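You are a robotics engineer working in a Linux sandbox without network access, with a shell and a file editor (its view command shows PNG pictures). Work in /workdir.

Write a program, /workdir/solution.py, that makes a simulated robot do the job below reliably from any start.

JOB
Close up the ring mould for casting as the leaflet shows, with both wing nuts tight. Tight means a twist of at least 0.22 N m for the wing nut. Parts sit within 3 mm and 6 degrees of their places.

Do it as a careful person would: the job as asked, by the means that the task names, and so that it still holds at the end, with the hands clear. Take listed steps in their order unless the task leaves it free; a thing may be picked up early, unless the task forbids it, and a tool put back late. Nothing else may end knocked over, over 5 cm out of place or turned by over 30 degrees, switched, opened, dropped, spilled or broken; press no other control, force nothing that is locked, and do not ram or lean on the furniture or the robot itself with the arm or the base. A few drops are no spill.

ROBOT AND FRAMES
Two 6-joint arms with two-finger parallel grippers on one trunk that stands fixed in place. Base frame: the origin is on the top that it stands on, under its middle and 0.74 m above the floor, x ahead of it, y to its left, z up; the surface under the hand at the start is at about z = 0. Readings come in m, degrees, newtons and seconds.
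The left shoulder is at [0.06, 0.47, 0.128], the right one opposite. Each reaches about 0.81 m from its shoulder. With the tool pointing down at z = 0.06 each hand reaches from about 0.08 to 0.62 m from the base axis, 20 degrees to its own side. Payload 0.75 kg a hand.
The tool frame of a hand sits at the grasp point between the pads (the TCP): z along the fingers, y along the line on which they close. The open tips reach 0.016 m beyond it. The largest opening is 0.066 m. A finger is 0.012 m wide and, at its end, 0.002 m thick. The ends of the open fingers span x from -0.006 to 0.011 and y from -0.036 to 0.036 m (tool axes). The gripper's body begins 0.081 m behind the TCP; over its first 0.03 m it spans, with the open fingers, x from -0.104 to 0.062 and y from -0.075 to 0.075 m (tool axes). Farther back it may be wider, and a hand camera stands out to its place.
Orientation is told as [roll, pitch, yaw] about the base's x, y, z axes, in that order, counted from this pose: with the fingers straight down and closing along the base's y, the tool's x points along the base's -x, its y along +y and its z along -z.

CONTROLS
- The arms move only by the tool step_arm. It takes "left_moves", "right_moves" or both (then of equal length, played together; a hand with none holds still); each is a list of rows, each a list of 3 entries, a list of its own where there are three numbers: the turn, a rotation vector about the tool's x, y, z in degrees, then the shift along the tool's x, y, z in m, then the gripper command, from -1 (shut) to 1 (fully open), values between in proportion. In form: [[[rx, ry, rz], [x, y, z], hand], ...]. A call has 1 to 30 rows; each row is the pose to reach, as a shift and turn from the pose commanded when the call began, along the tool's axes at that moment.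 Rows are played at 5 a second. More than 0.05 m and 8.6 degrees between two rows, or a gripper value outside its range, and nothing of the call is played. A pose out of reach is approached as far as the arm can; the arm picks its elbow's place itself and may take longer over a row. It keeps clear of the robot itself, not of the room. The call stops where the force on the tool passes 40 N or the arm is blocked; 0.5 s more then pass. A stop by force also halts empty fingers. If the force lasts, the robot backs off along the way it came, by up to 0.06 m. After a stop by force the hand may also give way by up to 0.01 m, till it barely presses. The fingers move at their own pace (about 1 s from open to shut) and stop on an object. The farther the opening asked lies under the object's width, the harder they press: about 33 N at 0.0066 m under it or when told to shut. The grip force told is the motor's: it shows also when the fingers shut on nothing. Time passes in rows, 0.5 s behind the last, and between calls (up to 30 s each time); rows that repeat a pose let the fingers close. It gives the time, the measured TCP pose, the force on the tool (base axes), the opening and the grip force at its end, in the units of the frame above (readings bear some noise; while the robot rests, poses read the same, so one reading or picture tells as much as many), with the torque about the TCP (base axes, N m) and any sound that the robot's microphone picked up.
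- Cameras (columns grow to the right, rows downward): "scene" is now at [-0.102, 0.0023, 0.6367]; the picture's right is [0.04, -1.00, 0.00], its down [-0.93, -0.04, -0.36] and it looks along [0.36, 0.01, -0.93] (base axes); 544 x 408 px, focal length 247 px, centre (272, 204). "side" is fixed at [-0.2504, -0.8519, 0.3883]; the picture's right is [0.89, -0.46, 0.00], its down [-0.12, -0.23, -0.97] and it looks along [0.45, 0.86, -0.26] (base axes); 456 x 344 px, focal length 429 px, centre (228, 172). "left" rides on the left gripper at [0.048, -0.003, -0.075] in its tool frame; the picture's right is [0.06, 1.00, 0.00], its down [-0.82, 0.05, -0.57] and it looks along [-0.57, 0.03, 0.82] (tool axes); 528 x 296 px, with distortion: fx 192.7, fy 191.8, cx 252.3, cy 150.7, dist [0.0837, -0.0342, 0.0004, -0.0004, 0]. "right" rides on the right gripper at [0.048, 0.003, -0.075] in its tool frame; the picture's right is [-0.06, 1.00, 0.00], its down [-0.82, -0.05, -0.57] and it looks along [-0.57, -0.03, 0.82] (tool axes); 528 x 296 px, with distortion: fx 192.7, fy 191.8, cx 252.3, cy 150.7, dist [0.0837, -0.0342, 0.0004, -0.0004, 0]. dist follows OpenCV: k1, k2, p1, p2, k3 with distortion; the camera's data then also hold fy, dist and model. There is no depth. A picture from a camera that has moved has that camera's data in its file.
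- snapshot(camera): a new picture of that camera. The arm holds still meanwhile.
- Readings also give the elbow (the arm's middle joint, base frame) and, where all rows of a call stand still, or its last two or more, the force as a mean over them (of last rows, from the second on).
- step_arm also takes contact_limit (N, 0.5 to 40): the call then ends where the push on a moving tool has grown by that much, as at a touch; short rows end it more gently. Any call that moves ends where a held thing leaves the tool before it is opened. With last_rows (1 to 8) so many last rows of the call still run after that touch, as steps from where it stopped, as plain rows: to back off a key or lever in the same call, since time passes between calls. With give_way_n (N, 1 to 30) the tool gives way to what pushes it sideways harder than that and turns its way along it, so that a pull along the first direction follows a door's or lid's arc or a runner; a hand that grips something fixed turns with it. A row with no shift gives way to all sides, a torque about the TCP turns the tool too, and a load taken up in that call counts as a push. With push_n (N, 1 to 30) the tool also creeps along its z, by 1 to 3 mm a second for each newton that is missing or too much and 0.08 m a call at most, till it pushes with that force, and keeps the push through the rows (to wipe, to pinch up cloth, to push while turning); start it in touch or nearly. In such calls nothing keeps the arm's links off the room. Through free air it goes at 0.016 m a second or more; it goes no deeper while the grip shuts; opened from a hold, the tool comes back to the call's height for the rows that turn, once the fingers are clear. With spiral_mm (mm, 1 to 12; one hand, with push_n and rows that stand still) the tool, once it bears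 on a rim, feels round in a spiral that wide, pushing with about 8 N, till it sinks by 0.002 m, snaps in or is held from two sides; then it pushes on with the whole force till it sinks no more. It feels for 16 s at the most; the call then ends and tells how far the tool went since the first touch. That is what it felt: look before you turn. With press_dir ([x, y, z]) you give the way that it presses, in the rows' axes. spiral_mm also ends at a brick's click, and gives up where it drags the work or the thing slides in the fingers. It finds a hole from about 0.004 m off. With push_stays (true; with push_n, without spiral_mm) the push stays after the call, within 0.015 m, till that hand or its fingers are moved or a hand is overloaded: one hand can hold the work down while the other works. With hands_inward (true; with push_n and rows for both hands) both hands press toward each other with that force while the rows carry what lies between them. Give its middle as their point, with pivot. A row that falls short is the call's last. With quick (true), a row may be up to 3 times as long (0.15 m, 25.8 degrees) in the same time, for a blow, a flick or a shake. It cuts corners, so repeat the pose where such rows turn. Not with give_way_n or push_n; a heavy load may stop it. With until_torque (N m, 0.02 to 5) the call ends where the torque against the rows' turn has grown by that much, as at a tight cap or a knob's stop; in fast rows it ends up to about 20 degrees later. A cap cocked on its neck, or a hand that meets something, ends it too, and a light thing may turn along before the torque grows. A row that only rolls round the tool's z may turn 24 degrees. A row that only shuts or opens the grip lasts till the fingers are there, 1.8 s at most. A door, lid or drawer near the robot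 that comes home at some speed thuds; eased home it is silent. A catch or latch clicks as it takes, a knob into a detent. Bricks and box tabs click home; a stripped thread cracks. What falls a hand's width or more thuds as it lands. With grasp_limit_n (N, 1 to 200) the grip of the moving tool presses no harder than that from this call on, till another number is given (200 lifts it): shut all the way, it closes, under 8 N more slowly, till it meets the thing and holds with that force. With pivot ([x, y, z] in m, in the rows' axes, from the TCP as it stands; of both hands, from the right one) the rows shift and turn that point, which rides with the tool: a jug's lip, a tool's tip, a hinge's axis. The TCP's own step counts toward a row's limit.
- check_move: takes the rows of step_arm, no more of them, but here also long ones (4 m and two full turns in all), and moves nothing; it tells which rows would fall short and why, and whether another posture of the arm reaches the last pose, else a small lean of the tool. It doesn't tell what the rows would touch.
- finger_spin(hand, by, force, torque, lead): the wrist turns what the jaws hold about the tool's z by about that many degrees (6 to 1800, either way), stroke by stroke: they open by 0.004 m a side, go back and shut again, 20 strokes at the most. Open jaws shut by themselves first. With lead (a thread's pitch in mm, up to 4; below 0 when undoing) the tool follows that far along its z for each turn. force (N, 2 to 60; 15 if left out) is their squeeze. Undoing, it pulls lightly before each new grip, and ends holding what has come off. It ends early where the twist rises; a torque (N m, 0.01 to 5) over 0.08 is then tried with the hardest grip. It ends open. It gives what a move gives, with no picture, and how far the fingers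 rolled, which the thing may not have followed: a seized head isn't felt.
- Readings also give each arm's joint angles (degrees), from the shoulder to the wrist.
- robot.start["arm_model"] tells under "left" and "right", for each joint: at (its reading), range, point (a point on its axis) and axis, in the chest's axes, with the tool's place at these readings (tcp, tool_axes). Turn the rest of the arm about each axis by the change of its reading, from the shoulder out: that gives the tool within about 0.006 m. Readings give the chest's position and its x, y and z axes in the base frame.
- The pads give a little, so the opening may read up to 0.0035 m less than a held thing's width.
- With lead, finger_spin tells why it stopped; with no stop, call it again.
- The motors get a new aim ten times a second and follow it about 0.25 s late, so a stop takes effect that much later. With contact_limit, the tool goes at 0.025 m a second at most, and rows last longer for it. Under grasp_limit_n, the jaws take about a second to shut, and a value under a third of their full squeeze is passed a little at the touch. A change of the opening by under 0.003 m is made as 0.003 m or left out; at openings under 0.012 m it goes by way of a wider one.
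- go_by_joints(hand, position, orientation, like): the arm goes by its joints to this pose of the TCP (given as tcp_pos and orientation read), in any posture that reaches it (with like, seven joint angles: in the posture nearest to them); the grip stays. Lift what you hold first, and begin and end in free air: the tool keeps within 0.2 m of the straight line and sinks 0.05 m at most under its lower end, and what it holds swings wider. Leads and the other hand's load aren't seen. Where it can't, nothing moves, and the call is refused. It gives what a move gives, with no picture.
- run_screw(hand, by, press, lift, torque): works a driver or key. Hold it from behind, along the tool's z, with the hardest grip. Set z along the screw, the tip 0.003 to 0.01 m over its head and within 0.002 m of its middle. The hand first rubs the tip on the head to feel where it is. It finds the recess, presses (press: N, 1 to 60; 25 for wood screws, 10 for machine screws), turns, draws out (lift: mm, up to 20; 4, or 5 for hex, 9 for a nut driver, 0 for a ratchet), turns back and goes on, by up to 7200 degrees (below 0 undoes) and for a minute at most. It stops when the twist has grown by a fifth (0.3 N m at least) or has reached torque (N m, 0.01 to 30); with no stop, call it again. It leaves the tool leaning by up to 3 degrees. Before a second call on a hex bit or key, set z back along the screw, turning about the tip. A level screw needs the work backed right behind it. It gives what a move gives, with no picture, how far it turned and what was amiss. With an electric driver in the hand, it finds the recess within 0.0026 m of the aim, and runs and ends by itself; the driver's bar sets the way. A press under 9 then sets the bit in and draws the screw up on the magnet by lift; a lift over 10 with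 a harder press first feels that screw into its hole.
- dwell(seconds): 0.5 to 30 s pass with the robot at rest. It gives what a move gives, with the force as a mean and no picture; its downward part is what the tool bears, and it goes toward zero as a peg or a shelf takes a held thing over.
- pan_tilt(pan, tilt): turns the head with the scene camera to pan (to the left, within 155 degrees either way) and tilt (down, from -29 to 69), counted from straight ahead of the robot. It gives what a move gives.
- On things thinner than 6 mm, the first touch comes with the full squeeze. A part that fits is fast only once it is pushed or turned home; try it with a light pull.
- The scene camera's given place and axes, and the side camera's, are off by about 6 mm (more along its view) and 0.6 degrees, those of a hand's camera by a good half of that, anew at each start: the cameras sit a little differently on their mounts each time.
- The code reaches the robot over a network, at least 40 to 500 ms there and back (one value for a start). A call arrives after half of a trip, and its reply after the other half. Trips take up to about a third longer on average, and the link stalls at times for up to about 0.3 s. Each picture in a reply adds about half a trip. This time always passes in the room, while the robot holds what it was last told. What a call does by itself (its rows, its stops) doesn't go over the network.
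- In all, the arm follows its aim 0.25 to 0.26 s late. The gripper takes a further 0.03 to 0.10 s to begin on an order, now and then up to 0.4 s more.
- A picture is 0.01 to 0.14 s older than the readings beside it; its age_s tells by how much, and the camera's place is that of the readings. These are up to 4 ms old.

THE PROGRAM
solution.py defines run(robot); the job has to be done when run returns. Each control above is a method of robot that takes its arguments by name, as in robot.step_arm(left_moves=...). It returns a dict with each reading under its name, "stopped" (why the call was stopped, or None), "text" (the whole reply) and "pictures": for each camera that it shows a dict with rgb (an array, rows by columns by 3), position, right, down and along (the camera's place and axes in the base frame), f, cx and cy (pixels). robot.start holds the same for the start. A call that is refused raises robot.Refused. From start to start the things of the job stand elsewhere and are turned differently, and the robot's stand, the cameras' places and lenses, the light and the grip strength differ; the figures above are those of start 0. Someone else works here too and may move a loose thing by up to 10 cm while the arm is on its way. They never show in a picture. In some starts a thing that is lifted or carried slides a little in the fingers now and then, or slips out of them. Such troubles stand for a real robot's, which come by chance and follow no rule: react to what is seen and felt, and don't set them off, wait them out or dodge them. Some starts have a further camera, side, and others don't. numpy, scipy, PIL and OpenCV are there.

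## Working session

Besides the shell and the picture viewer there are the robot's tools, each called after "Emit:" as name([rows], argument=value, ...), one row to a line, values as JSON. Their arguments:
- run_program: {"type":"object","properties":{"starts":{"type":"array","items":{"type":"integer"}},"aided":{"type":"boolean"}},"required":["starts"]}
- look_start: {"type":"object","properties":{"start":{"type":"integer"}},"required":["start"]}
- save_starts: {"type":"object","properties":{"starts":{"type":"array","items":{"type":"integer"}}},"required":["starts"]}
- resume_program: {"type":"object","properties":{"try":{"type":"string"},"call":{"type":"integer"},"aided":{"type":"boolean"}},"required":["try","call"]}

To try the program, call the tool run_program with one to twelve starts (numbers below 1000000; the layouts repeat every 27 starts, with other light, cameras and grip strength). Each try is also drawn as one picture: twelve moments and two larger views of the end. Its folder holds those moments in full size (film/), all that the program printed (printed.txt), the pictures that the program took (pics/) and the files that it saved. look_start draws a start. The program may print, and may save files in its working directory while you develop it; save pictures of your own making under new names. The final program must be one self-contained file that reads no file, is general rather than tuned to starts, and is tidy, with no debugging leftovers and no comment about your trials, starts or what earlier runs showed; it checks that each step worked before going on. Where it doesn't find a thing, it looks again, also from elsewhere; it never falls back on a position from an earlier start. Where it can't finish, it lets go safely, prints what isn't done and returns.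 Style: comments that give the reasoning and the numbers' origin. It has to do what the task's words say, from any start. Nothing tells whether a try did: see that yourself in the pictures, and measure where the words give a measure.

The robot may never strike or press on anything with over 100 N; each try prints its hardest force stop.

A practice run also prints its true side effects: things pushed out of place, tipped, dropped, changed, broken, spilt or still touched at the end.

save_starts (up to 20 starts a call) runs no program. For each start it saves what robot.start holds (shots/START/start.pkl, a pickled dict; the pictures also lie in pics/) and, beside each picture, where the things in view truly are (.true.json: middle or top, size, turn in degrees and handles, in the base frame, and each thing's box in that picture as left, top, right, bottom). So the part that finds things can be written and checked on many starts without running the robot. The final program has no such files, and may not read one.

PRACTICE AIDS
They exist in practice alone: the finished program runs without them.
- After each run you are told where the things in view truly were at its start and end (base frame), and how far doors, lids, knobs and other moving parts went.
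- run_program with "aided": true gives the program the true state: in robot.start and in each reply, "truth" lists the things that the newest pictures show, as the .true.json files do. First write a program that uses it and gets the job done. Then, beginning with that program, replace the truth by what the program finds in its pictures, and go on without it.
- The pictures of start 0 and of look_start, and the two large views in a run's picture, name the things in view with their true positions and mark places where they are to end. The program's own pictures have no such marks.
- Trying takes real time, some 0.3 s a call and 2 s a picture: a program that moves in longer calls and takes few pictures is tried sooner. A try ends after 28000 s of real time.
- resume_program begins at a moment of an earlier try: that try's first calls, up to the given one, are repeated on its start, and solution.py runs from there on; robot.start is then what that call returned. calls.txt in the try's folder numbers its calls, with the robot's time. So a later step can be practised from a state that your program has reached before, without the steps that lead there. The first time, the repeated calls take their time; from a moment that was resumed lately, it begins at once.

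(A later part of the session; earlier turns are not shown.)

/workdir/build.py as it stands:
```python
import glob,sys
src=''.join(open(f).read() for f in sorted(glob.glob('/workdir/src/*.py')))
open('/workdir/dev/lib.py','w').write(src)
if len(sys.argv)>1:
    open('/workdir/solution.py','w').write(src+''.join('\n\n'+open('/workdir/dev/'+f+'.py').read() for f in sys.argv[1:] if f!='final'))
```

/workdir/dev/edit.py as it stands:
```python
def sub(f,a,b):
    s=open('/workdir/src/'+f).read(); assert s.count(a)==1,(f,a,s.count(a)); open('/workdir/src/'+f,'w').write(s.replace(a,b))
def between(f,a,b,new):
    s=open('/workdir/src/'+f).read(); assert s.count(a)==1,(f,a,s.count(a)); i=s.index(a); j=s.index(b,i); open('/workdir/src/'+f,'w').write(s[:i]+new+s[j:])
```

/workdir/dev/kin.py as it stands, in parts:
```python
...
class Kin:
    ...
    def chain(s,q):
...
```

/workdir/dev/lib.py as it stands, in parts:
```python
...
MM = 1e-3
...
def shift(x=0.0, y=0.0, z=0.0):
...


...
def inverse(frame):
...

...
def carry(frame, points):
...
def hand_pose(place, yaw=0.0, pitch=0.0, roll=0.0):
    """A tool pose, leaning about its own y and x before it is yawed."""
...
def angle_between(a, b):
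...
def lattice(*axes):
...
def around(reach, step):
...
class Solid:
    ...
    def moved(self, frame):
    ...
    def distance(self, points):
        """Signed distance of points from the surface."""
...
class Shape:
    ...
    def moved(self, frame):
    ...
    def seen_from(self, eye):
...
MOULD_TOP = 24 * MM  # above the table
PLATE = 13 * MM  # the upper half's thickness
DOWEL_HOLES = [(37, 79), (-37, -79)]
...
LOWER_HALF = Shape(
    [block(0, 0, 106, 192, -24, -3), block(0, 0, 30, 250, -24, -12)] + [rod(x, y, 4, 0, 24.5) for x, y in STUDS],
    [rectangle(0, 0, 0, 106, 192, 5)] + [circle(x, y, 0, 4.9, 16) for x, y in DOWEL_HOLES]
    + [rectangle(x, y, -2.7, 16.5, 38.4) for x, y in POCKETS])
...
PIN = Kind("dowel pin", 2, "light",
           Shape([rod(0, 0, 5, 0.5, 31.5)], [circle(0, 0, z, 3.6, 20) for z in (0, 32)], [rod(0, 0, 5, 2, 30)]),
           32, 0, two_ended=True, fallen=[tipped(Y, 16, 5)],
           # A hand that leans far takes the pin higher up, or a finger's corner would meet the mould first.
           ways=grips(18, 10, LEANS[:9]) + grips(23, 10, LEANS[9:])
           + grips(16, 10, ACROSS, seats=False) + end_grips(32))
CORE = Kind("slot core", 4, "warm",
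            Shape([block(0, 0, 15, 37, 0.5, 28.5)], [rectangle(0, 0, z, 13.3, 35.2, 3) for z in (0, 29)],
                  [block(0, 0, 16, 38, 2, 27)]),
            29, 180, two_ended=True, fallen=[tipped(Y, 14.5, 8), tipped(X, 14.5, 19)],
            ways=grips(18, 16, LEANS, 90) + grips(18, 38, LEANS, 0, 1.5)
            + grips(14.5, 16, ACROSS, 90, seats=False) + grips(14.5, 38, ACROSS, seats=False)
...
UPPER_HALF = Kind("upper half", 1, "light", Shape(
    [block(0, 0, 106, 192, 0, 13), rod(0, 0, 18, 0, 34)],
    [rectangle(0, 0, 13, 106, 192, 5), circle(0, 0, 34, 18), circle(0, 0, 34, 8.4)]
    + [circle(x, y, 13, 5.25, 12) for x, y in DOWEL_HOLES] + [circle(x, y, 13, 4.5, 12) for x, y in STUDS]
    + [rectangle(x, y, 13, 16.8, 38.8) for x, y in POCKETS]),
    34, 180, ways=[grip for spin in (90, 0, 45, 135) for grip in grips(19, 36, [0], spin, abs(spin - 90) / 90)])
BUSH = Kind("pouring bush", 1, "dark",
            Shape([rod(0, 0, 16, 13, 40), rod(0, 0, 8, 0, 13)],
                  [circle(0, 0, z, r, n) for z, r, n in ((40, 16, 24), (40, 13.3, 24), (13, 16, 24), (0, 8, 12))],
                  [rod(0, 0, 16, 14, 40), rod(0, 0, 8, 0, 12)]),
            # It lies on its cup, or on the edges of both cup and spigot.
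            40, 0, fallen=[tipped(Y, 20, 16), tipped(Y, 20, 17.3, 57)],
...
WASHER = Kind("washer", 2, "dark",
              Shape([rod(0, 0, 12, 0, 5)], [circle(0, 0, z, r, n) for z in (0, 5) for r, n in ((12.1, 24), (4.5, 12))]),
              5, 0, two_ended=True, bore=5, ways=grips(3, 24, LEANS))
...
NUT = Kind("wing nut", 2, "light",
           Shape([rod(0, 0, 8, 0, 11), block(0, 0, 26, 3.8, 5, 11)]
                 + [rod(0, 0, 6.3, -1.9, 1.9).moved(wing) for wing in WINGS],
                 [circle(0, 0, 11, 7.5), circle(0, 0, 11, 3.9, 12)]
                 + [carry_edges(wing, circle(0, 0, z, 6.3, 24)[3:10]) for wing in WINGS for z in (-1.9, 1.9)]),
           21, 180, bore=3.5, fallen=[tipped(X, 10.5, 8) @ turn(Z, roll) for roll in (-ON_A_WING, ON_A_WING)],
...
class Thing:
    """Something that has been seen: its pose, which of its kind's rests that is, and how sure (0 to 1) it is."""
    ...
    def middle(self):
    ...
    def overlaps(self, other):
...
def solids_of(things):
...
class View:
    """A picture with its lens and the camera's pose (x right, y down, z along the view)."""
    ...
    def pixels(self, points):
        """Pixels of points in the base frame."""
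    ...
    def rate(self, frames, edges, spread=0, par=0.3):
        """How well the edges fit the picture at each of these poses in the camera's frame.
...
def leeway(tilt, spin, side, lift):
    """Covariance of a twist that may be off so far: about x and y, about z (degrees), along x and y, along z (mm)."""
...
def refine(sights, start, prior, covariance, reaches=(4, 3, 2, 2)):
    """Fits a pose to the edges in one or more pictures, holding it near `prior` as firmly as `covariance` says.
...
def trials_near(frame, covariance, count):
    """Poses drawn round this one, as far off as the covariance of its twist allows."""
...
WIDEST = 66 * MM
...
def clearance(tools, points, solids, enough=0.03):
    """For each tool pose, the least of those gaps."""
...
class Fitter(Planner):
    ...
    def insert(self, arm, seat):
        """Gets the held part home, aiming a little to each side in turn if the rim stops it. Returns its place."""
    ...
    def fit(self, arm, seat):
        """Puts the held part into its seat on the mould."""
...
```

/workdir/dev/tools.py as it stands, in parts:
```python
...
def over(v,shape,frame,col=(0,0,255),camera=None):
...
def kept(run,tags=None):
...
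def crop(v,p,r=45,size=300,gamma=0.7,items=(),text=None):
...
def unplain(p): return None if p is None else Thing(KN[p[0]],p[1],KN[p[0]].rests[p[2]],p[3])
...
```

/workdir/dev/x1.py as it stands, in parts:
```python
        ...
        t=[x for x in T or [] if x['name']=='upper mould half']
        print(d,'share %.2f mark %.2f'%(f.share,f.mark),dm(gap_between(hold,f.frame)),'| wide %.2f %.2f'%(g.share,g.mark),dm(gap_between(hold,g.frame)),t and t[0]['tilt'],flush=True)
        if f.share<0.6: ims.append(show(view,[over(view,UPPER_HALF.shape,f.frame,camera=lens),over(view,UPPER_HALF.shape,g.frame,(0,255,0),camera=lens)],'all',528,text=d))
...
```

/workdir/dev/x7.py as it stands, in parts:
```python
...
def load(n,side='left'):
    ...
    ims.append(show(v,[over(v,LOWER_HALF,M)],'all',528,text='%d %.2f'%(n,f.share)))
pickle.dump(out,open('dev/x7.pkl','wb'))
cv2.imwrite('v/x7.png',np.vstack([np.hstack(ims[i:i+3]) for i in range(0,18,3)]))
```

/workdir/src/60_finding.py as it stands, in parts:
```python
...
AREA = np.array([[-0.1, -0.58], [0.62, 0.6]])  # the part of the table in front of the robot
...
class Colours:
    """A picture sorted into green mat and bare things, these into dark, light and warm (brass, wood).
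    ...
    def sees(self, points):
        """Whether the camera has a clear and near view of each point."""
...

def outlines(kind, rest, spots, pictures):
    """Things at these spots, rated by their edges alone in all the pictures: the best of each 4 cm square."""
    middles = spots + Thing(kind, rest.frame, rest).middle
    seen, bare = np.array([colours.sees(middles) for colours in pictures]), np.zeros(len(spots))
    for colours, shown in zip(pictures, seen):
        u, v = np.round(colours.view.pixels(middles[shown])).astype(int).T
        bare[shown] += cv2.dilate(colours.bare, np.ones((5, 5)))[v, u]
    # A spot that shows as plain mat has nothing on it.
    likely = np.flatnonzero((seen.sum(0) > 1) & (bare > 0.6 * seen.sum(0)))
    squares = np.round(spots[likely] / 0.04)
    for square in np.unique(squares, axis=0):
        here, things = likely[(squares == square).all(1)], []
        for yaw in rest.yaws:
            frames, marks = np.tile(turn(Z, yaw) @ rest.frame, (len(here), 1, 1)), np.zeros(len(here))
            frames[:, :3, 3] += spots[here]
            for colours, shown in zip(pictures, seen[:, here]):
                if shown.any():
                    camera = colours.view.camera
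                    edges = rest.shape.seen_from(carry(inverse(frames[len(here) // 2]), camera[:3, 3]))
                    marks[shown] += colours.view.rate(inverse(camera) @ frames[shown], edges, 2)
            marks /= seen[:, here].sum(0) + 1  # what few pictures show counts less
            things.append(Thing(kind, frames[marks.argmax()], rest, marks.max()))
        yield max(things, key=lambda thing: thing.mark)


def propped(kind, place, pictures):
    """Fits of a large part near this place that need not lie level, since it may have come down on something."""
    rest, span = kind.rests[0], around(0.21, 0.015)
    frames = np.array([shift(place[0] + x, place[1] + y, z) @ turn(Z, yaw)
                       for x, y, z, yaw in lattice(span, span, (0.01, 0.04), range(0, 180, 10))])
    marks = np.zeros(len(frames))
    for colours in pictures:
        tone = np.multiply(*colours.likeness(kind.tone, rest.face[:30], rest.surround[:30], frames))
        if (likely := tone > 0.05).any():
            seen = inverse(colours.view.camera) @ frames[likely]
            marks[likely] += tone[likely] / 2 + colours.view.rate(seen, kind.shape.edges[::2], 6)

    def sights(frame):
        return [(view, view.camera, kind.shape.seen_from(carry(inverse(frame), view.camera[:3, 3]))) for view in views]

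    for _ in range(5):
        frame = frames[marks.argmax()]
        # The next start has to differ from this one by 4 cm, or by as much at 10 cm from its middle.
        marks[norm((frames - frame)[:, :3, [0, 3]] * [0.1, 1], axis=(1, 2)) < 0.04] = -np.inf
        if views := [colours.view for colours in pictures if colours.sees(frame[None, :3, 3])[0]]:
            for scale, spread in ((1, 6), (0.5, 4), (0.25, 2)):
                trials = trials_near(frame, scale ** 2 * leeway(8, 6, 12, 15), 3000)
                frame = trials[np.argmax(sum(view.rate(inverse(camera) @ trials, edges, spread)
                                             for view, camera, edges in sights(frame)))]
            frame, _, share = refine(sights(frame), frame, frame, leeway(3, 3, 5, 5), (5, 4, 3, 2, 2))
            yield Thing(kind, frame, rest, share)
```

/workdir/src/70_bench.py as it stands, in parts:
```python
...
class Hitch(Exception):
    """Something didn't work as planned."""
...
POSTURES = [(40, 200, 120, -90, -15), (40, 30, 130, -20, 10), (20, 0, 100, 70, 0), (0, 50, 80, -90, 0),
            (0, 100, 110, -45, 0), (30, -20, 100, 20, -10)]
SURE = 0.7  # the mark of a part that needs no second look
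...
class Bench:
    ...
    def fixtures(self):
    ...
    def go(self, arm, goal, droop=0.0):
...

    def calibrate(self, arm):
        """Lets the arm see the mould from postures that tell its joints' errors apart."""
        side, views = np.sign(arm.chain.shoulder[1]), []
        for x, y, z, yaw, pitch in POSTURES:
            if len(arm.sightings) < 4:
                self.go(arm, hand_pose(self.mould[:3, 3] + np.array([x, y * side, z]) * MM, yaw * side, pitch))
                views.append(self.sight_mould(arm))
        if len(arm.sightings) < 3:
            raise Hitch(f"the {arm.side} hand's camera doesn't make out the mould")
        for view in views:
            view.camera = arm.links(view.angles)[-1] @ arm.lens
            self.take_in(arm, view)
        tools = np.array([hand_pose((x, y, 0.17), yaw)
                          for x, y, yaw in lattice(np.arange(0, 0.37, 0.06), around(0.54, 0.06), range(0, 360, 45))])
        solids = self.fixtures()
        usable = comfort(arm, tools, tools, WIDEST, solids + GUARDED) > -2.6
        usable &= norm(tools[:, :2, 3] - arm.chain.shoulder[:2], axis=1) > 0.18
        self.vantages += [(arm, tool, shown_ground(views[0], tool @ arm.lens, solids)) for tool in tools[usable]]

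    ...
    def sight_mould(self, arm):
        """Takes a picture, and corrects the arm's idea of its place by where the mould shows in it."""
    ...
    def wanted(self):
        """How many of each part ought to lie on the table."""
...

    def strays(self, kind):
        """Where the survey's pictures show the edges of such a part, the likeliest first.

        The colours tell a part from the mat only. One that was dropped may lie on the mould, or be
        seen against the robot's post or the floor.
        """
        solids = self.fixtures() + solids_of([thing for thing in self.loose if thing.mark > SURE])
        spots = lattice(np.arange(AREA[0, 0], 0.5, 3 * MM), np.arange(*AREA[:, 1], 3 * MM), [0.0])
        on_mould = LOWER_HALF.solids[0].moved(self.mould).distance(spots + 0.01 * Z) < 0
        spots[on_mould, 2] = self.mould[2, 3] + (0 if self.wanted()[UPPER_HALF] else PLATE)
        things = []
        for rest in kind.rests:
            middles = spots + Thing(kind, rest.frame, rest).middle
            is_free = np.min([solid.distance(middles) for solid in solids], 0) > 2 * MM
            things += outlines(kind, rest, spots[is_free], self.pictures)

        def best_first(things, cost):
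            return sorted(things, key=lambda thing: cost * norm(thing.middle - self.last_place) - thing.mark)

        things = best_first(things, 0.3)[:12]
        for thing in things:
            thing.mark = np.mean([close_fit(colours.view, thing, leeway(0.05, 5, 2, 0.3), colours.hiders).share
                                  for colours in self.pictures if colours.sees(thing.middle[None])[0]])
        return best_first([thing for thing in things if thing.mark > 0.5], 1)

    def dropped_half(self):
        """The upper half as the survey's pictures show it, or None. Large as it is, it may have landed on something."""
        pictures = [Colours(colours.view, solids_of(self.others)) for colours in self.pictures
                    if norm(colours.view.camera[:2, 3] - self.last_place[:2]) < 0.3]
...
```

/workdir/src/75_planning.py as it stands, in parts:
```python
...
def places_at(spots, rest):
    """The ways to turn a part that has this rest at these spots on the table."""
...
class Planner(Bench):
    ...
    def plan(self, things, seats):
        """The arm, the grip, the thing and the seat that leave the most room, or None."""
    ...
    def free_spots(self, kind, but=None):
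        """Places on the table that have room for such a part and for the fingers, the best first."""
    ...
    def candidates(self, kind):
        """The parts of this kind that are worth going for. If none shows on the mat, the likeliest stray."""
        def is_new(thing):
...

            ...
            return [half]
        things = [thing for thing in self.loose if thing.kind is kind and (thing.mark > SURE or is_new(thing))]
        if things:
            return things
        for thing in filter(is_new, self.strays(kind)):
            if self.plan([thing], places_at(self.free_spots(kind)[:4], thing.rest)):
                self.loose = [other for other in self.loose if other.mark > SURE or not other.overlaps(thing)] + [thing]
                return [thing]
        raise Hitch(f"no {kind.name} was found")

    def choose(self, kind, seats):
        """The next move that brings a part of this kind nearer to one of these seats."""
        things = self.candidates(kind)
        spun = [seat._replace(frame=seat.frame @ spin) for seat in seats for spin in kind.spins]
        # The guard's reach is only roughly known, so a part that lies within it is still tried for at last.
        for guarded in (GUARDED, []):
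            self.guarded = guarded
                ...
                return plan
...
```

View /workdir/v/x7.png

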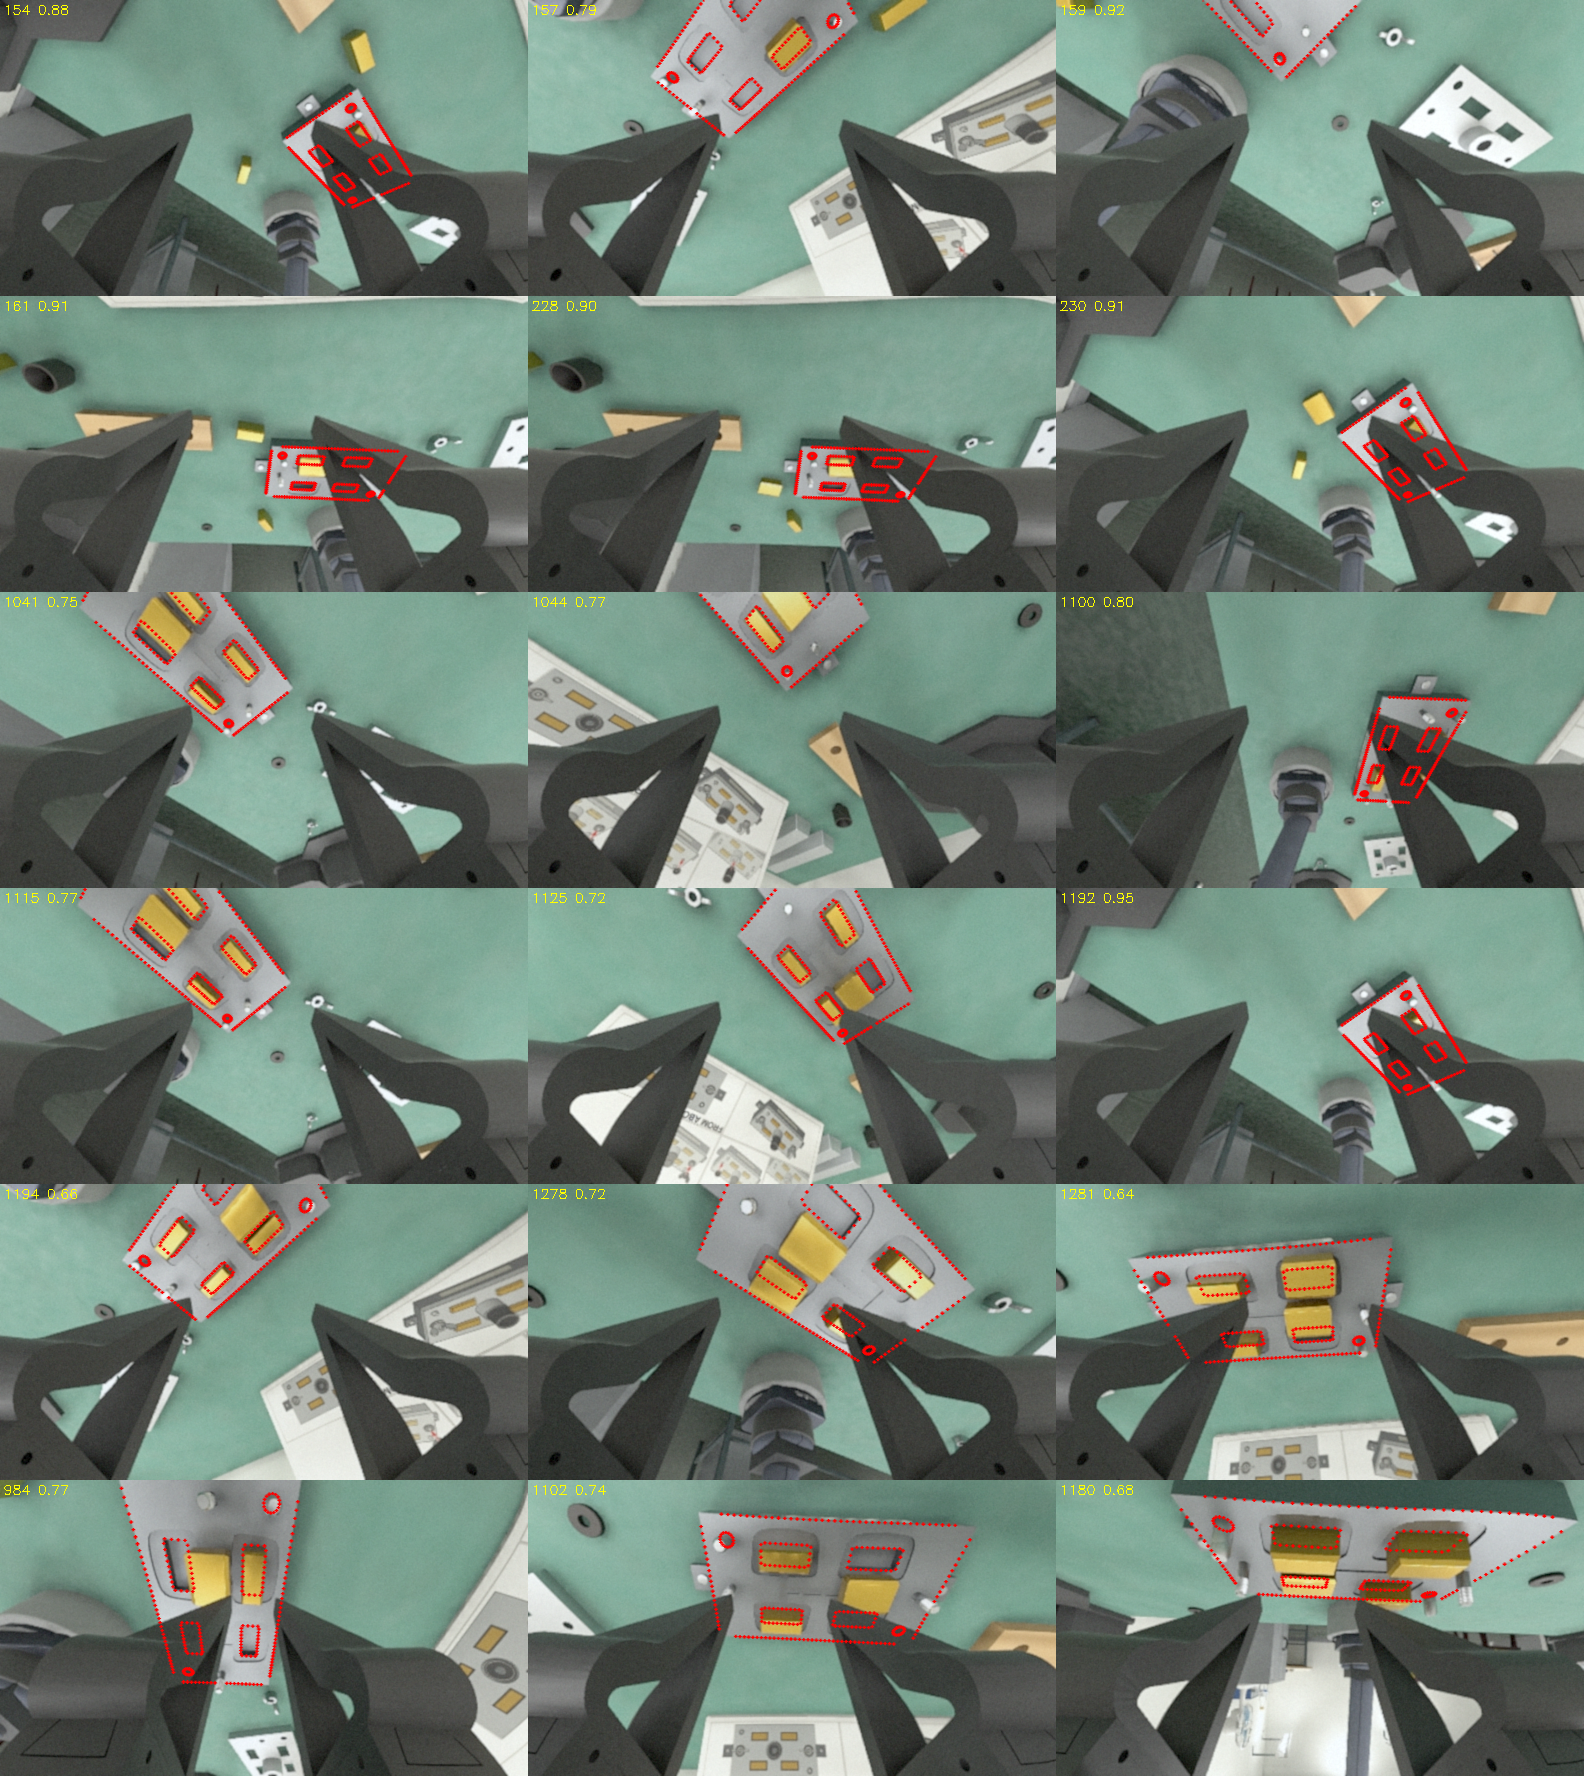

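```bash
cd /workdir; python3 - <<'E'
import sys;sys.path.insert(0,'dev')
from edit import *
between('60_finding.py','def outlines(','    squares = np.round','''def outlines(kind, rest, spots, pictures, solids):
    """Things at these spots and clear of the solids, rated by their edges: the best of each 4 cm square."""
    middles = spots + Thing(kind, rest.frame, rest).middle
    seen, bare = np.array([colours.sees(middles) for colours in pictures]), np.zeros(len(spots))
    for colours, shown in zip(pictures, seen):
        u, v = np.round(colours.view.pixels(middles[shown])).astype(int).T
        bare[shown] += cv2.dilate(colours.tones["warm" if kind.tone == "warm" else "any"], np.ones((5, 5)))[v, u]
    # A spot that shows as plain mat has nothing on it, and brass shows as such on any ground.
    is_free = np.min([solid.distance(middles) for solid in solids], 0) > 2 * MM
    likely = np.flatnonzero(is_free & (seen.sum(0) > 1) & (bare > 0.6 * seen.sum(0)))
''')
sub('60_finding.py','''            marks /= seen[:, here].sum(0) + 1  # what few pictures show counts less
''','''            marks /= seen[:, here].sum(0) + 1  # what few pictures show counts less
            marks[clearance(frames, kind.pith, solids, MM) < 0] = -1
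''')
sub('60_finding.py','''def propped(kind, place, pictures):
''','''def settled(thing, pictures, doubt, spreads):
    """The thing in the pose, level or not, that fits its edges best in the pictures, marked by the share that fit.

    `doubt` is the covariance of the twist of its spot; the search narrows down in three steps of these spreads.
    """
    shape, spot = thing.rest.shape.moved(thing.rest.frame), thing.spot
    views = [colours.view for colours in pictures if colours.sees(thing.middle[None])[0]]
    if not views:
        return Thing(thing.kind, thing.frame, thing.rest, 0.0)

    def sights():
        return [(view, view.camera, shape.seen_from(carry(inverse(spot), view.camera[:3, 3]))) for view in views]

    for scale, spread in zip((1, 0.5, 0.25), spreads):
        trials = trials_near(spot, scale ** 2 * doubt, 3000)
        spot = trials[np.argmax(sum(view.rate(inverse(camera) @ trials, edges, spread)
                                    for view, camera, edges in sights()))]
    spot, _, share = refine(sights(), spot, spot, doubt / 6, np.r_[spreads[0] - 1:1:-1, 2, 2])
    return Thing(thing.kind, spot @ thing.rest.frame, thing.rest, share)


def propped(kind, place, pictures):
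''')
s=open('src/60_finding.py').read()
i=s.index('    def sights(frame):');j=s.index('    for _ in range(5):\n        frame = frames[marks.argmax()]');s=s[:i]+s[j:]
i=s.index('        if views := [colours.view for colours in pictures if colours.sees(frame[None, :3, 3])[0]]:')
s=s[:i]+'        yield settled(Thing(kind, frame), pictures, leeway(8, 6, 12, 15), (6, 4, 2))\n'
open('src/60_finding.py','w').write(s)
between('70_bench.py','    def strays(','        def best_first(','''    def strays(self, kind):
        """Where the survey's pictures show the edges of such a part on the table, the likeliest first.

        The colours tell a part from the mat only. One that was dropped may be seen against the
        robot's post or the floor.
        """
        solids = self.fixtures() + solids_of([thing for thing in self.loose if thing.mark > SURE])
        spots = lattice(np.arange(AREA[0, 0], 0.5, 3 * MM), np.arange(*AREA[:, 1], 3 * MM), [0.0])
        things = [thing for rest in kind.rests for thing in outlines(kind, rest, spots, self.pictures, solids)]

''')
sub('70_bench.py','''    def dropped_half(self):
''','''    def strays_on_mould(self, kind):
        """Where new pictures show such a part astray on the mould, the likeliest first. It may tip into a cavity."""
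        arm, pictures, solids = self.carrier, [], self.fixtures()
        arm.opening = WIDEST
        for posture in POSTURES[1:5]:
            self.go(arm, self.posture(arm, *posture))
            pictures.append(Colours(self.sight_mould(arm), solids))
        top = 0 if self.wanted()[UPPER_HALF] else PLATE
        spots = carry(self.mould, lattice(around(54 * MM, 2 * MM), around(96 * MM, 2 * MM), [top]))
        things = [thing for rest in kind.rests for thing in outlines(kind, rest, spots, pictures, solids)]
        things = [settled(thing, pictures, leeway(10, 6, 2, 2), (3, 2, 1))
                  for thing in sorted(things, key=lambda thing: -thing.mark)[:6]]
        return sorted((thing for thing in things if thing.mark > 0.55 and not any(map(thing.overlaps, self.fitted))),
                      key=lambda thing: -thing.mark)

    def dropped_half(self):
''')
sub('70_bench.py','''    def calibrate(self, arm):
        """Lets the arm see the mould from postures that tell its joints' errors apart."""
        side, views = np.sign(arm.chain.shoulder[1]), []
        for x, y, z, yaw, pitch in POSTURES:
            if len(arm.sightings) < 4:
                self.go(arm, hand_pose(self.mould[:3, 3] + np.array([x, y * side, z]) * MM, yaw * side, pitch))
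''','''    def posture(self, arm, x, y, z, yaw, pitch):
        """The tool's pose for a row of POSTURES."""
        side = np.sign(arm.chain.shoulder[1])
        return hand_pose(self.mould[:3, 3] + np.array([x, y * side, z]) * MM, yaw * side, pitch)

    def calibrate(self, arm):
        """Lets the arm see the mould from postures that tell its joints' errors apart."""
        views = []
        for posture in POSTURES:
            if len(arm.sightings) < 4:
                self.go(arm, self.posture(arm, *posture))
''')
between('75_planning.py','''        things = [thing for thing in self.loose if thing.kind is kind and (thing.mark > SURE''','''    def choose(''','''        things = [thing for thing in self.loose if thing.kind is kind and (thing.mark > SURE or is_new(thing))]
        is_short = sum(thing.mark > SURE for thing in things) < self.wanted()[kind]
        # One that has been dropped on the mould may cover a seat, so it goes before those on the table.
        searches = [self.strays_on_mould] * bool(is_short and self.carrier and kind is not UPPER_HALF)
        for search in searches + [self.strays] * (not things):
            for thing in filter(is_new, search(kind)):
                if self.plan([thing], places_at(self.free_spots(kind)[:4], thing.rest)):
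                    self.loose = [other for other in self.loose if other.mark > SURE or not other.overlaps(thing)]
                    self.loose.append(thing)
                    return [thing]
        if not things:
            raise Hitch(f"no {kind.name} was found")
        return things

''')
sub('75_planning.py','"""The parts of this kind that are worth going for. If none shows on the mat, the likeliest stray."""','"""The parts of this kind that are worth going for: those that show on the mat, or the likeliest stray."""')
E
python3 build.py; tail -32 src/60_finding.py
cat > dev/x8.py <<'E'
from tools import *
import time
D=pickle.load(open('dev/x7.pkl','rb'));M=shift(0.146,0.05,MOULD_TOP)
def V(n):
    v=View.__new__(View);v.__dict__.update(D[n][0]);v._evidence={};return v
pins=[Thing(PIN,M@shift(x*MM,y*MM,-12*MM)) for x,y in DOWEL_HOLES]
core=lambda x,y:Thing(CORE,M@shift(x*MM,y*MM,-12*MM))
ims=[]
for ns,fitted in (((157,161,154),pins),((1125,1194,1102,1115),pins+[core(28,35),core(28,-35),core(-28,-35)]),((1278,1281),pins+[core(28,-35),core(-28,-35)])):
    solids=LOWER_HALF.moved(M).solids+solids_of(fitted);pictures=[Colours(V(n),solids) for n in ns]
    for kind in (CORE,PIN):
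        t0=time.process_time()
        spots = carry(M, lattice(around(54 * MM, 2 * MM), around(96 * MM, 2 * MM), [0]))
        things = [thing for rest in kind.rests for thing in outlines(kind, rest, spots, pictures, solids)]
        things=sorted(things, key=lambda thing: -thing.mark)[:6]
        S=[settled(thing, pictures, leeway(10, 6, 2, 2), (3, 2, 1)) for thing in things]
        print(ns,kind.name,'%.0fs'%(time.process_time()-t0))
        for a,t in zip(things,S): print('   %.2f %.2f'%(a.mark,t.mark),kind.rests.index(t.rest),t.middle*1e3,'tilt %.0f'%angle_between(t.spot[:3,2],Z),any(map(t.overlaps,fitted)))
        if kind is CORE and S:
            t=max(S,key=lambda t:t.mark)
            ims+=[crop(c.view,t.middle,50,300,items=[over(c.view,t.rest.shape,t.frame)]) for c in pictures]
while len(ims)%5: ims.append(ims[0]*0)
cv2.imwrite('v/x8.png',np.vstack([np.hstack(ims[i:i+5]) for i in range(0,len(ims),5)]))
E
python3 dev/x8.py; python3 - <<'E'
import cv2,numpy as np
cv2.imwrite('/workdir/v/x9.png',np.hstack([cv2.imread('/workdir/runs/049_start5402/pics/%03d_left.png'%n) for n in (29,31,36)]))
E
```

```text
    views = [colours.view for colours in pictures if colours.sees(thing.middle[None])[0]]
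    if not views:
        return Thing(thing.kind, thing.frame, thing.rest, 0.0)

    def sights():
        return [(view, view.camera, shape.seen_from(carry(inverse(spot), view.camera[:3, 3]))) for view in views]

    for scale, spread in zip((1, 0.5, 0.25), spreads):
        trials = trials_near(spot, scale ** 2 * doubt, 3000)
        spot = trials[np.argmax(sum(view.rate(inverse(camera) @ trials, edges, spread)
                                    for view, camera, edges in sights()))]
    spot, _, share = refine(sights(), spot, spot, doubt / 6, np.r_[spreads[0] - 1:1:-1, 2, 2])
    return Thing(thing.kind, spot @ thing.rest.frame, thing.rest, share)


def propped(kind, place, pictures):
    """Fits of a large part near this place that need not lie level, since it may have come down on something."""
    rest, span = kind.rests[0], around(0.21, 0.015)
    frames = np.array([shift(place[0] + x, place[1] + y, z) @ turn(Z, yaw)
                       for x, y, z, yaw in lattice(span, span, (0.01, 0.04), range(0, 180, 10))])
    marks = np.zeros(len(frames))
    for colours in pictures:
        tone = np.multiply(*colours.likeness(kind.tone, rest.face[:30], rest.surround[:30], frames))
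        if (likely := tone > 0.05).any():
            seen = inverse(colours.view.camera) @ frames[likely]
            marks[likely] += tone[likely] / 2 + colours.view.rate(seen, kind.shape.edges[::2], 6)

    for _ in range(5):
        frame = frames[marks.argmax()]
        # The next start has to differ from this one by 4 cm, or by as much at 10 cm from its middle.
        marks[norm((frames - frame)[:, :3, [0, 3]] * [0.1, 1], axis=(1, 2)) < 0.04] = -np.inf
        yield settled(Thing(kind, frame), pictures, leeway(8, 6, 12, 15), (6, 4, 2))
(157, 161, 154) slot core 2s
   0.26 0.73 1 [169.05  85.15  28.42] tilt 2 False
   0.23 0.58 2 [169.22  89.05  40.21] tilt 1 False
   0.18 0.51 0 [171.95  85.    34.03] tilt 11 False
   0.13 0.47 1 [171.99  85.62  29.67] tilt 1 False
   0.11 0.69 0 [169.67  84.06  28.42] tilt 54 False
   0.11 0.34 0 [188.6  110.27  37.58] tilt 21 True
(157, 161, 154) dowel pin 2s
   0.20 0.80 0 [184.06 130.78  28.28] tilt 8 True
   0.19 0.72 0 [182.41 131.54  28.41] tilt 11 True
   0.19 0.63 1 [115.18  89.01  25.93] tilt 17 False
   0.18 0.48 1 [179.17  87.56  32.45] tilt 23 False
   0.17 0.51 1 [152.8  117.53  29.91] tilt 23 False
   0.16 0.45 1 [178.56  87.42  31.95] tilt 16 False
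(1125, 1194, 1102, 1115) slot core 5s
   0.23 0.44 1 [146.14  82.56  31.39] tilt 16 False
   0.16 0.70 1 [143.05  82.33  31.91] tilt 2 False
   0.08 0.41 2 [149.35  82.75  38.99] tilt 40 False
   0.05 0.45 0 [167.09  83.09  33.46] tilt 32 True
   0.03 0.30 0 [125.21  81.93  34.62] tilt 19 False
   0.02 0.29 2 [122.92  78.67  35.12] tilt 42 False
(1125, 1194, 1102, 1115) dowel pin 4s
   0.19 0.71 0 [109.36 -27.4   28.27] tilt 6 True
   0.18 0.66 1 [145.35 -42.36  22.96] tilt 18 False
   0.17 0.35 1 [126.24 -35.27  34.07] tilt 16 False
   0.16 0.48 1 [151.49  69.39  37.24] tilt 3 False
   0.15 0.46 1 [115.44  81.91  24.08] tilt 23 False
   0.13 0.39 1 [174.56  50.92  35.62] tilt 11 False
(1278, 1281) slot core 3s
   0.31 0.80 1 [149.2   82.41  31.63] tilt 1 False
   0.28 0.59 1 [116.81  86.7   37.26] tilt 4 False
   0.16 0.32 0 [154.43  82.89  38.87] tilt 6 False
   0.15 0.48 2 [109.93  90.33  40.8 ] tilt 11 False
   0.15 0.55 0 [116.78  85.53  37.28] tilt 38 False
   0.14 0.50 2 [145.03  86.82  41.59] tilt 26 False
(1278, 1281) dowel pin 2s
   0.15 0.58 1 [117.94  71.32  34.24] tilt 12 False
   0.15 0.41 1 [174.89  88.68  25.12] tilt 5 False
   0.12 0.58 1 [182.01  30.03  26.  ] tilt 22 True
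   0.12 0.52 1 [109.41  32.98  23.79] tilt 15 True
   0.11 0.50 1 [144.57 117.78  27.44] tilt 23 False
   0.10 0.41 1 [118.75 127.02  28.99] tilt 15 False
```

View /workdir/v/x8.png

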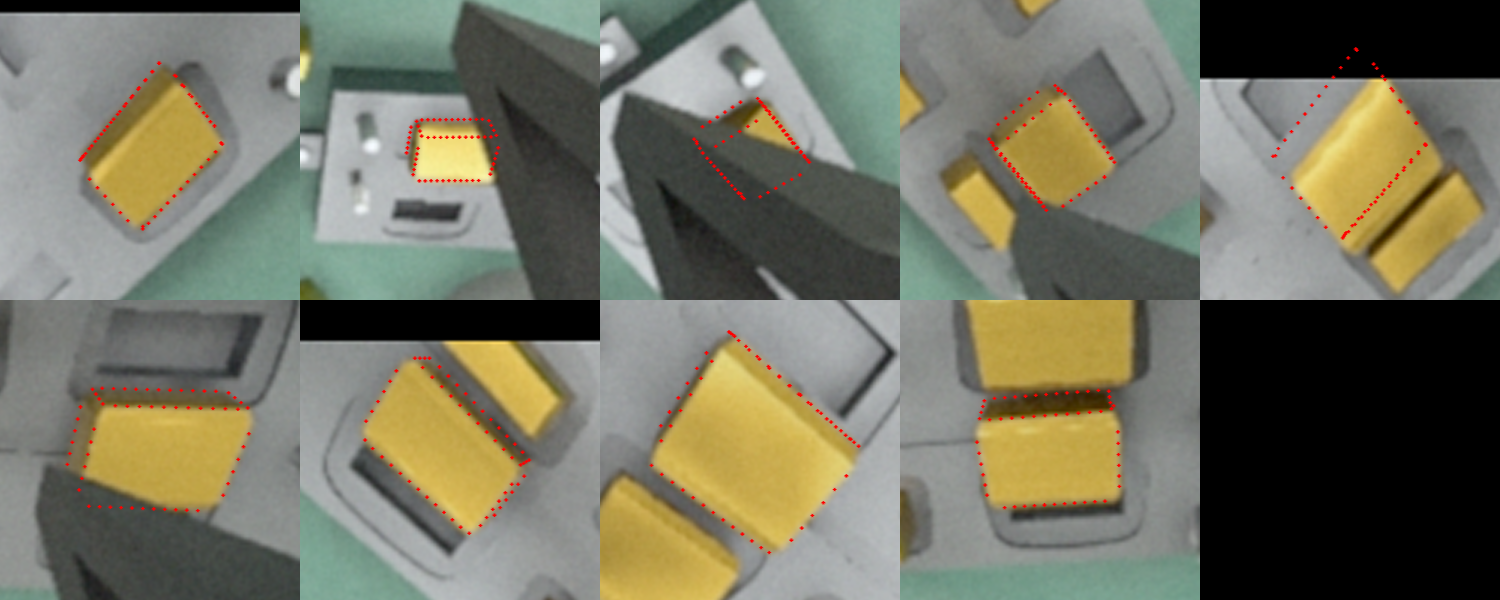

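View /workdir/v/x9.png

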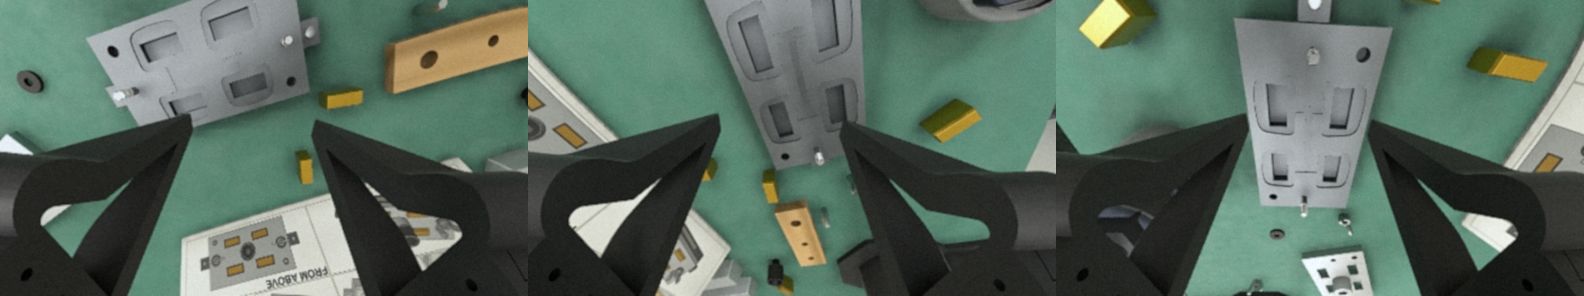

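```bash
cd /workdir; python3 - <<'E'
import sys;sys.path.insert(0,'dev')
from edit import *
between('70_bench.py','    def strays_on_mould(','    def dropped_half(','''    def strays_on_mould(self, kind):
        """Where new pictures show such a part astray on the mould, the likeliest first."""
        arm, pictures, solids = self.carrier, [], self.fixtures()
        arm.opening = WIDEST
        for posture in POSTURES[1:5]:
            self.go(arm, self.posture(arm, *posture))
            pictures.append(Colours(self.sight_mould(arm), solids))
        top = 0 if self.wanted()[UPPER_HALF] else PLATE
        spots = carry(self.mould, lattice(around(54 * MM, 2 * MM), around(96 * MM, 2 * MM), [top]))
        things = [thing for rest in kind.rests for thing in outlines(kind, rest, spots, pictures, solids)]
        # A core may have tipped into a cavity. Given such leeway, the mould's own lines would pass for a steel part.
        doubt = leeway(10, 6, 2, 2) if kind is CORE else leeway(0.1, 6, 2, 0.5)
        things = [settled(thing, pictures, doubt, (3, 2, 1)) for thing in sorted(things, key=lambda t: -t.mark)[:6]]
        return sorted((thing for thing in things if thing.mark > 0.55 and not any(map(thing.overlaps, self.fitted))),
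                      key=lambda thing: -thing.mark)

''')
E
python3 build.py
cat > dev/x10.py <<'E'
from tools import *
for d in sorted(glob.glob('runs/046*')+glob.glob('runs/045*')):
    K=list(kept(d,['mould']))
    sets=[(PIN,K[1:4]),(PIN,K[5:8])]
    late=[k for k in K if any(f[0]=='upper half' for f in k[4]) and k[5] is None]
    for kind,n in ((BUSH,7),(WASHER,8),(NUT,10)):
        c=[k for k in late if len(k[4])==n]
        if len(c)>1: sets.append((kind,c[:4]))
    for kind,ks in sets:
        M=ks[0][8];fitted=[unplain(p) for p in ks[0][4]];solids=LOWER_HALF.moved(M).solids+solids_of(fitted)
        pictures=[Colours(k[1],solids) for k in ks]
        spots = carry(M, lattice(around(54 * MM, 2 * MM), around(96 * MM, 2 * MM), [0 if kind is PIN else PLATE]))
        things = [thing for rest in kind.rests for thing in outlines(kind, rest, spots, pictures, solids)]
        S=[settled(thing, pictures, leeway(.1, 6, 2, .5), (3, 2, 1)) for thing in sorted(things, key=lambda thing: -thing.mark)[:6]]
        print(d,kind.name,len(ks),['%.2f r%d (%.0f %.0f)'%(t.mark,kind.rests.index(t.rest),*carry(inverse(M),t.middle)[:2]*1e3) for t in S if t.mark>.45 and not any(map(t.overlaps,fitted))],flush=True)
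E
timeout 200 python3 dev/x10.py
```

```text
runs/045_start2709 dowel pin 3 ['0.60 r1 (35 -51)', '0.60 r1 (35 -18)', '0.63 r1 (35 41)']
runs/045_start2709 dowel pin 3 ['0.45 r0 (1 -68)', '0.47 r0 (1 -69)', '0.69 r1 (-35 -45)', '0.65 r1 (35 19)', '0.65 r1 (35 -42)']
runs/045_start2724 dowel pin 3 ['0.66 r1 (35 -18)', '0.48 r1 (1 97)', '0.56 r1 (35 45)']
runs/045_start2724 dowel pin 3 ['0.52 r0 (1 -69)', '0.71 r1 (-35 -46)', '0.53 r1 (0 -92)', '0.55 r1 (35 19)', '0.58 r1 (-35 -48)', '0.63 r1 (35 -45)']
runs/045_start2725 dowel pin 3 ['0.53 r1 (35 17)', '0.54 r1 (35 -50)', '0.54 r1 (-28 52)', '0.53 r1 (35 18)']
runs/045_start2725 dowel pin 3 ['0.45 r0 (1 -69)', '0.63 r1 (-35 -47)', '0.59 r1 (36 18)', '0.60 r1 (35 18)', '0.60 r1 (36 -48)']
runs/046_start1070 dowel pin 3 ['0.63 r1 (35 -50)', '0.60 r1 (35 -18)', '0.64 r1 (35 18)', '0.73 r1 (-35 46)', '0.74 r1 (-35 46)']
runs/046_start1070 dowel pin 3 ['0.74 r1 (-35 -46)', '0.48 r1 (-38 -90)', '0.61 r1 (35 20)', '0.65 r1 (35 -49)']
runs/046_start2724 dowel pin 3 ['0.65 r1 (35 44)', '0.59 r1 (35 -18)', '0.52 r1 (-0 90)', '0.58 r1 (35 18)']
runs/046_start2724 dowel pin 3 ['0.45 r0 (1 -72)', '0.63 r1 (-35 -46)', '0.57 r1 (35 20)', '0.55 r1 (-35 -48)', '0.51 r1 (-4 -43)']
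runs/046_start3003 dowel pin 3 ['0.45 r0 (1 68)', '0.59 r1 (35 -51)', '0.62 r1 (35 19)', '0.56 r1 (35 16)', '0.62 r1 (-28 52)']
runs/046_start3003 dowel pin 3 ['0.45 r0 (0 -69)', '0.73 r1 (-35 -46)', '0.59 r1 (35 18)', '0.47 r1 (-41 -89)']
runs/046_start3011 dowel pin 3 ['0.60 r1 (35 -51)', '0.51 r1 (-19 97)', '0.66 r1 (35 43)']
runs/046_start3011 dowel pin 3 ['0.45 r0 (1 -69)', '0.75 r1 (-35 -46)', '0.47 r0 (1 -68)', '0.60 r1 (35 -49)']
```

```bash
cd /workdir && ls && ls src dev keep && wc -l src/* solution.py && cat build.py
```

```text
build.py
dev
keep
lay.py
mont.py
pics
runs
shots
solution.py
src
src_bak_034
src_bak_037
src_bak_044
src_bak_048
src_bak_049
start0
v
dev:
__pycache__
bench0.py
cal4.pkl
cal6.pkl
ds.py
e0.py
e1.py
e2.py
e3.py
e4.py
e4b.py
e5.py
e6.py
e7.py
edit.py
f9.pkl
fg.py
fit4.pkl
geo.py
half26.pkl
held.pkl
hooks.py
jl.py
kin.py
lib.py
m1.py
n1.py
n10.py
n2.py
n3.py
n4.py
n5.py
n6.py
n7.py
n8.py
n9.py
old_80_job.txt
rec.py
rig.py
sum.sh
t1.py
t10.py
t11.py
t12.py
t13.py
t14.py
t15.py
t16.py
t17.py
t18.py
t19.py
t2.py
t20.py
t21.py
t22.py
t23.py
t24.py
t25.py
t26.py
t27.py
t28.py
t29.py
t3.py
t30.py
t31.py
t32.py
t33.py
t4.py
t40.py
t41.py
t42.py
t43.py
t44.py
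t45.py
t46.py
t47.py
t48.py
t5.py
t50.py
t51.py
t52.py
t53.py
t54.py
t55.py
t56.py
t57.py
t58.py
t59.py
t6.py
t60.py
t61.py
t62.py
t63.py
t64.py
t65.py
t66.py
t7.py
t8.py
t9.py
tools.py
u1.py
u10.py
u11.py
u12.py
u13.py
u14.py
u15.py
u16.py
u17.py
u18.py
u19.py
u2.py
u20.py
u21.py
u22.py
u23.py
u24.py
u25.py
u3.py
u4.py
u5.py
u6.py
u7.py
u8.py
u9.py
w1.pkl
w1.py
w2.py
w3.py
w4.py
w5.py
w6.py
w7.py
w8.py
w9.py
x1.py
x10.py
x2.py
x3.py
x4.py
x5.pkl
x5.py
x6.py
x7.pkl
x7.py
x8.py

keep:
final_v1.py
final_v2.py

src:
00_head.py
10_geometry.py
20_parts.py
30_view.py
40_chain.py
45_hand.py
50_arm.py
55_room.py
60_finding.py
70_bench.py
75_planning.py
80_job.py
85_nuts.py
90_run.py
    23 src/00_head.py
   211 src/10_geometry.py
   201 src/20_parts.py
   198 src/30_view.py
    51 src/40_chain.py
    48 src/45_hand.py
   215 src/50_arm.py
   123 src/55_room.py
   226 src/60_finding.py
   254 src/70_bench.py
   171 src/75_planning.py
   301 src/80_job.py
   159 src/85_nuts.py
    11 src/90_run.py
  2158 solution.py
  4350 total
import glob,sys
src=''.join(open(f).read() for f in sorted(glob.glob('/workdir/src/*.py')))
open('/workdir/dev/lib.py','w').write(src)
if len(sys.argv)>1:
    open('/workdir/solution.py','w').write(src+''.join('\n\n'+open('/workdir/dev/'+f+'.py').read() for f in sys.argv[1:] if f!='final'))
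```

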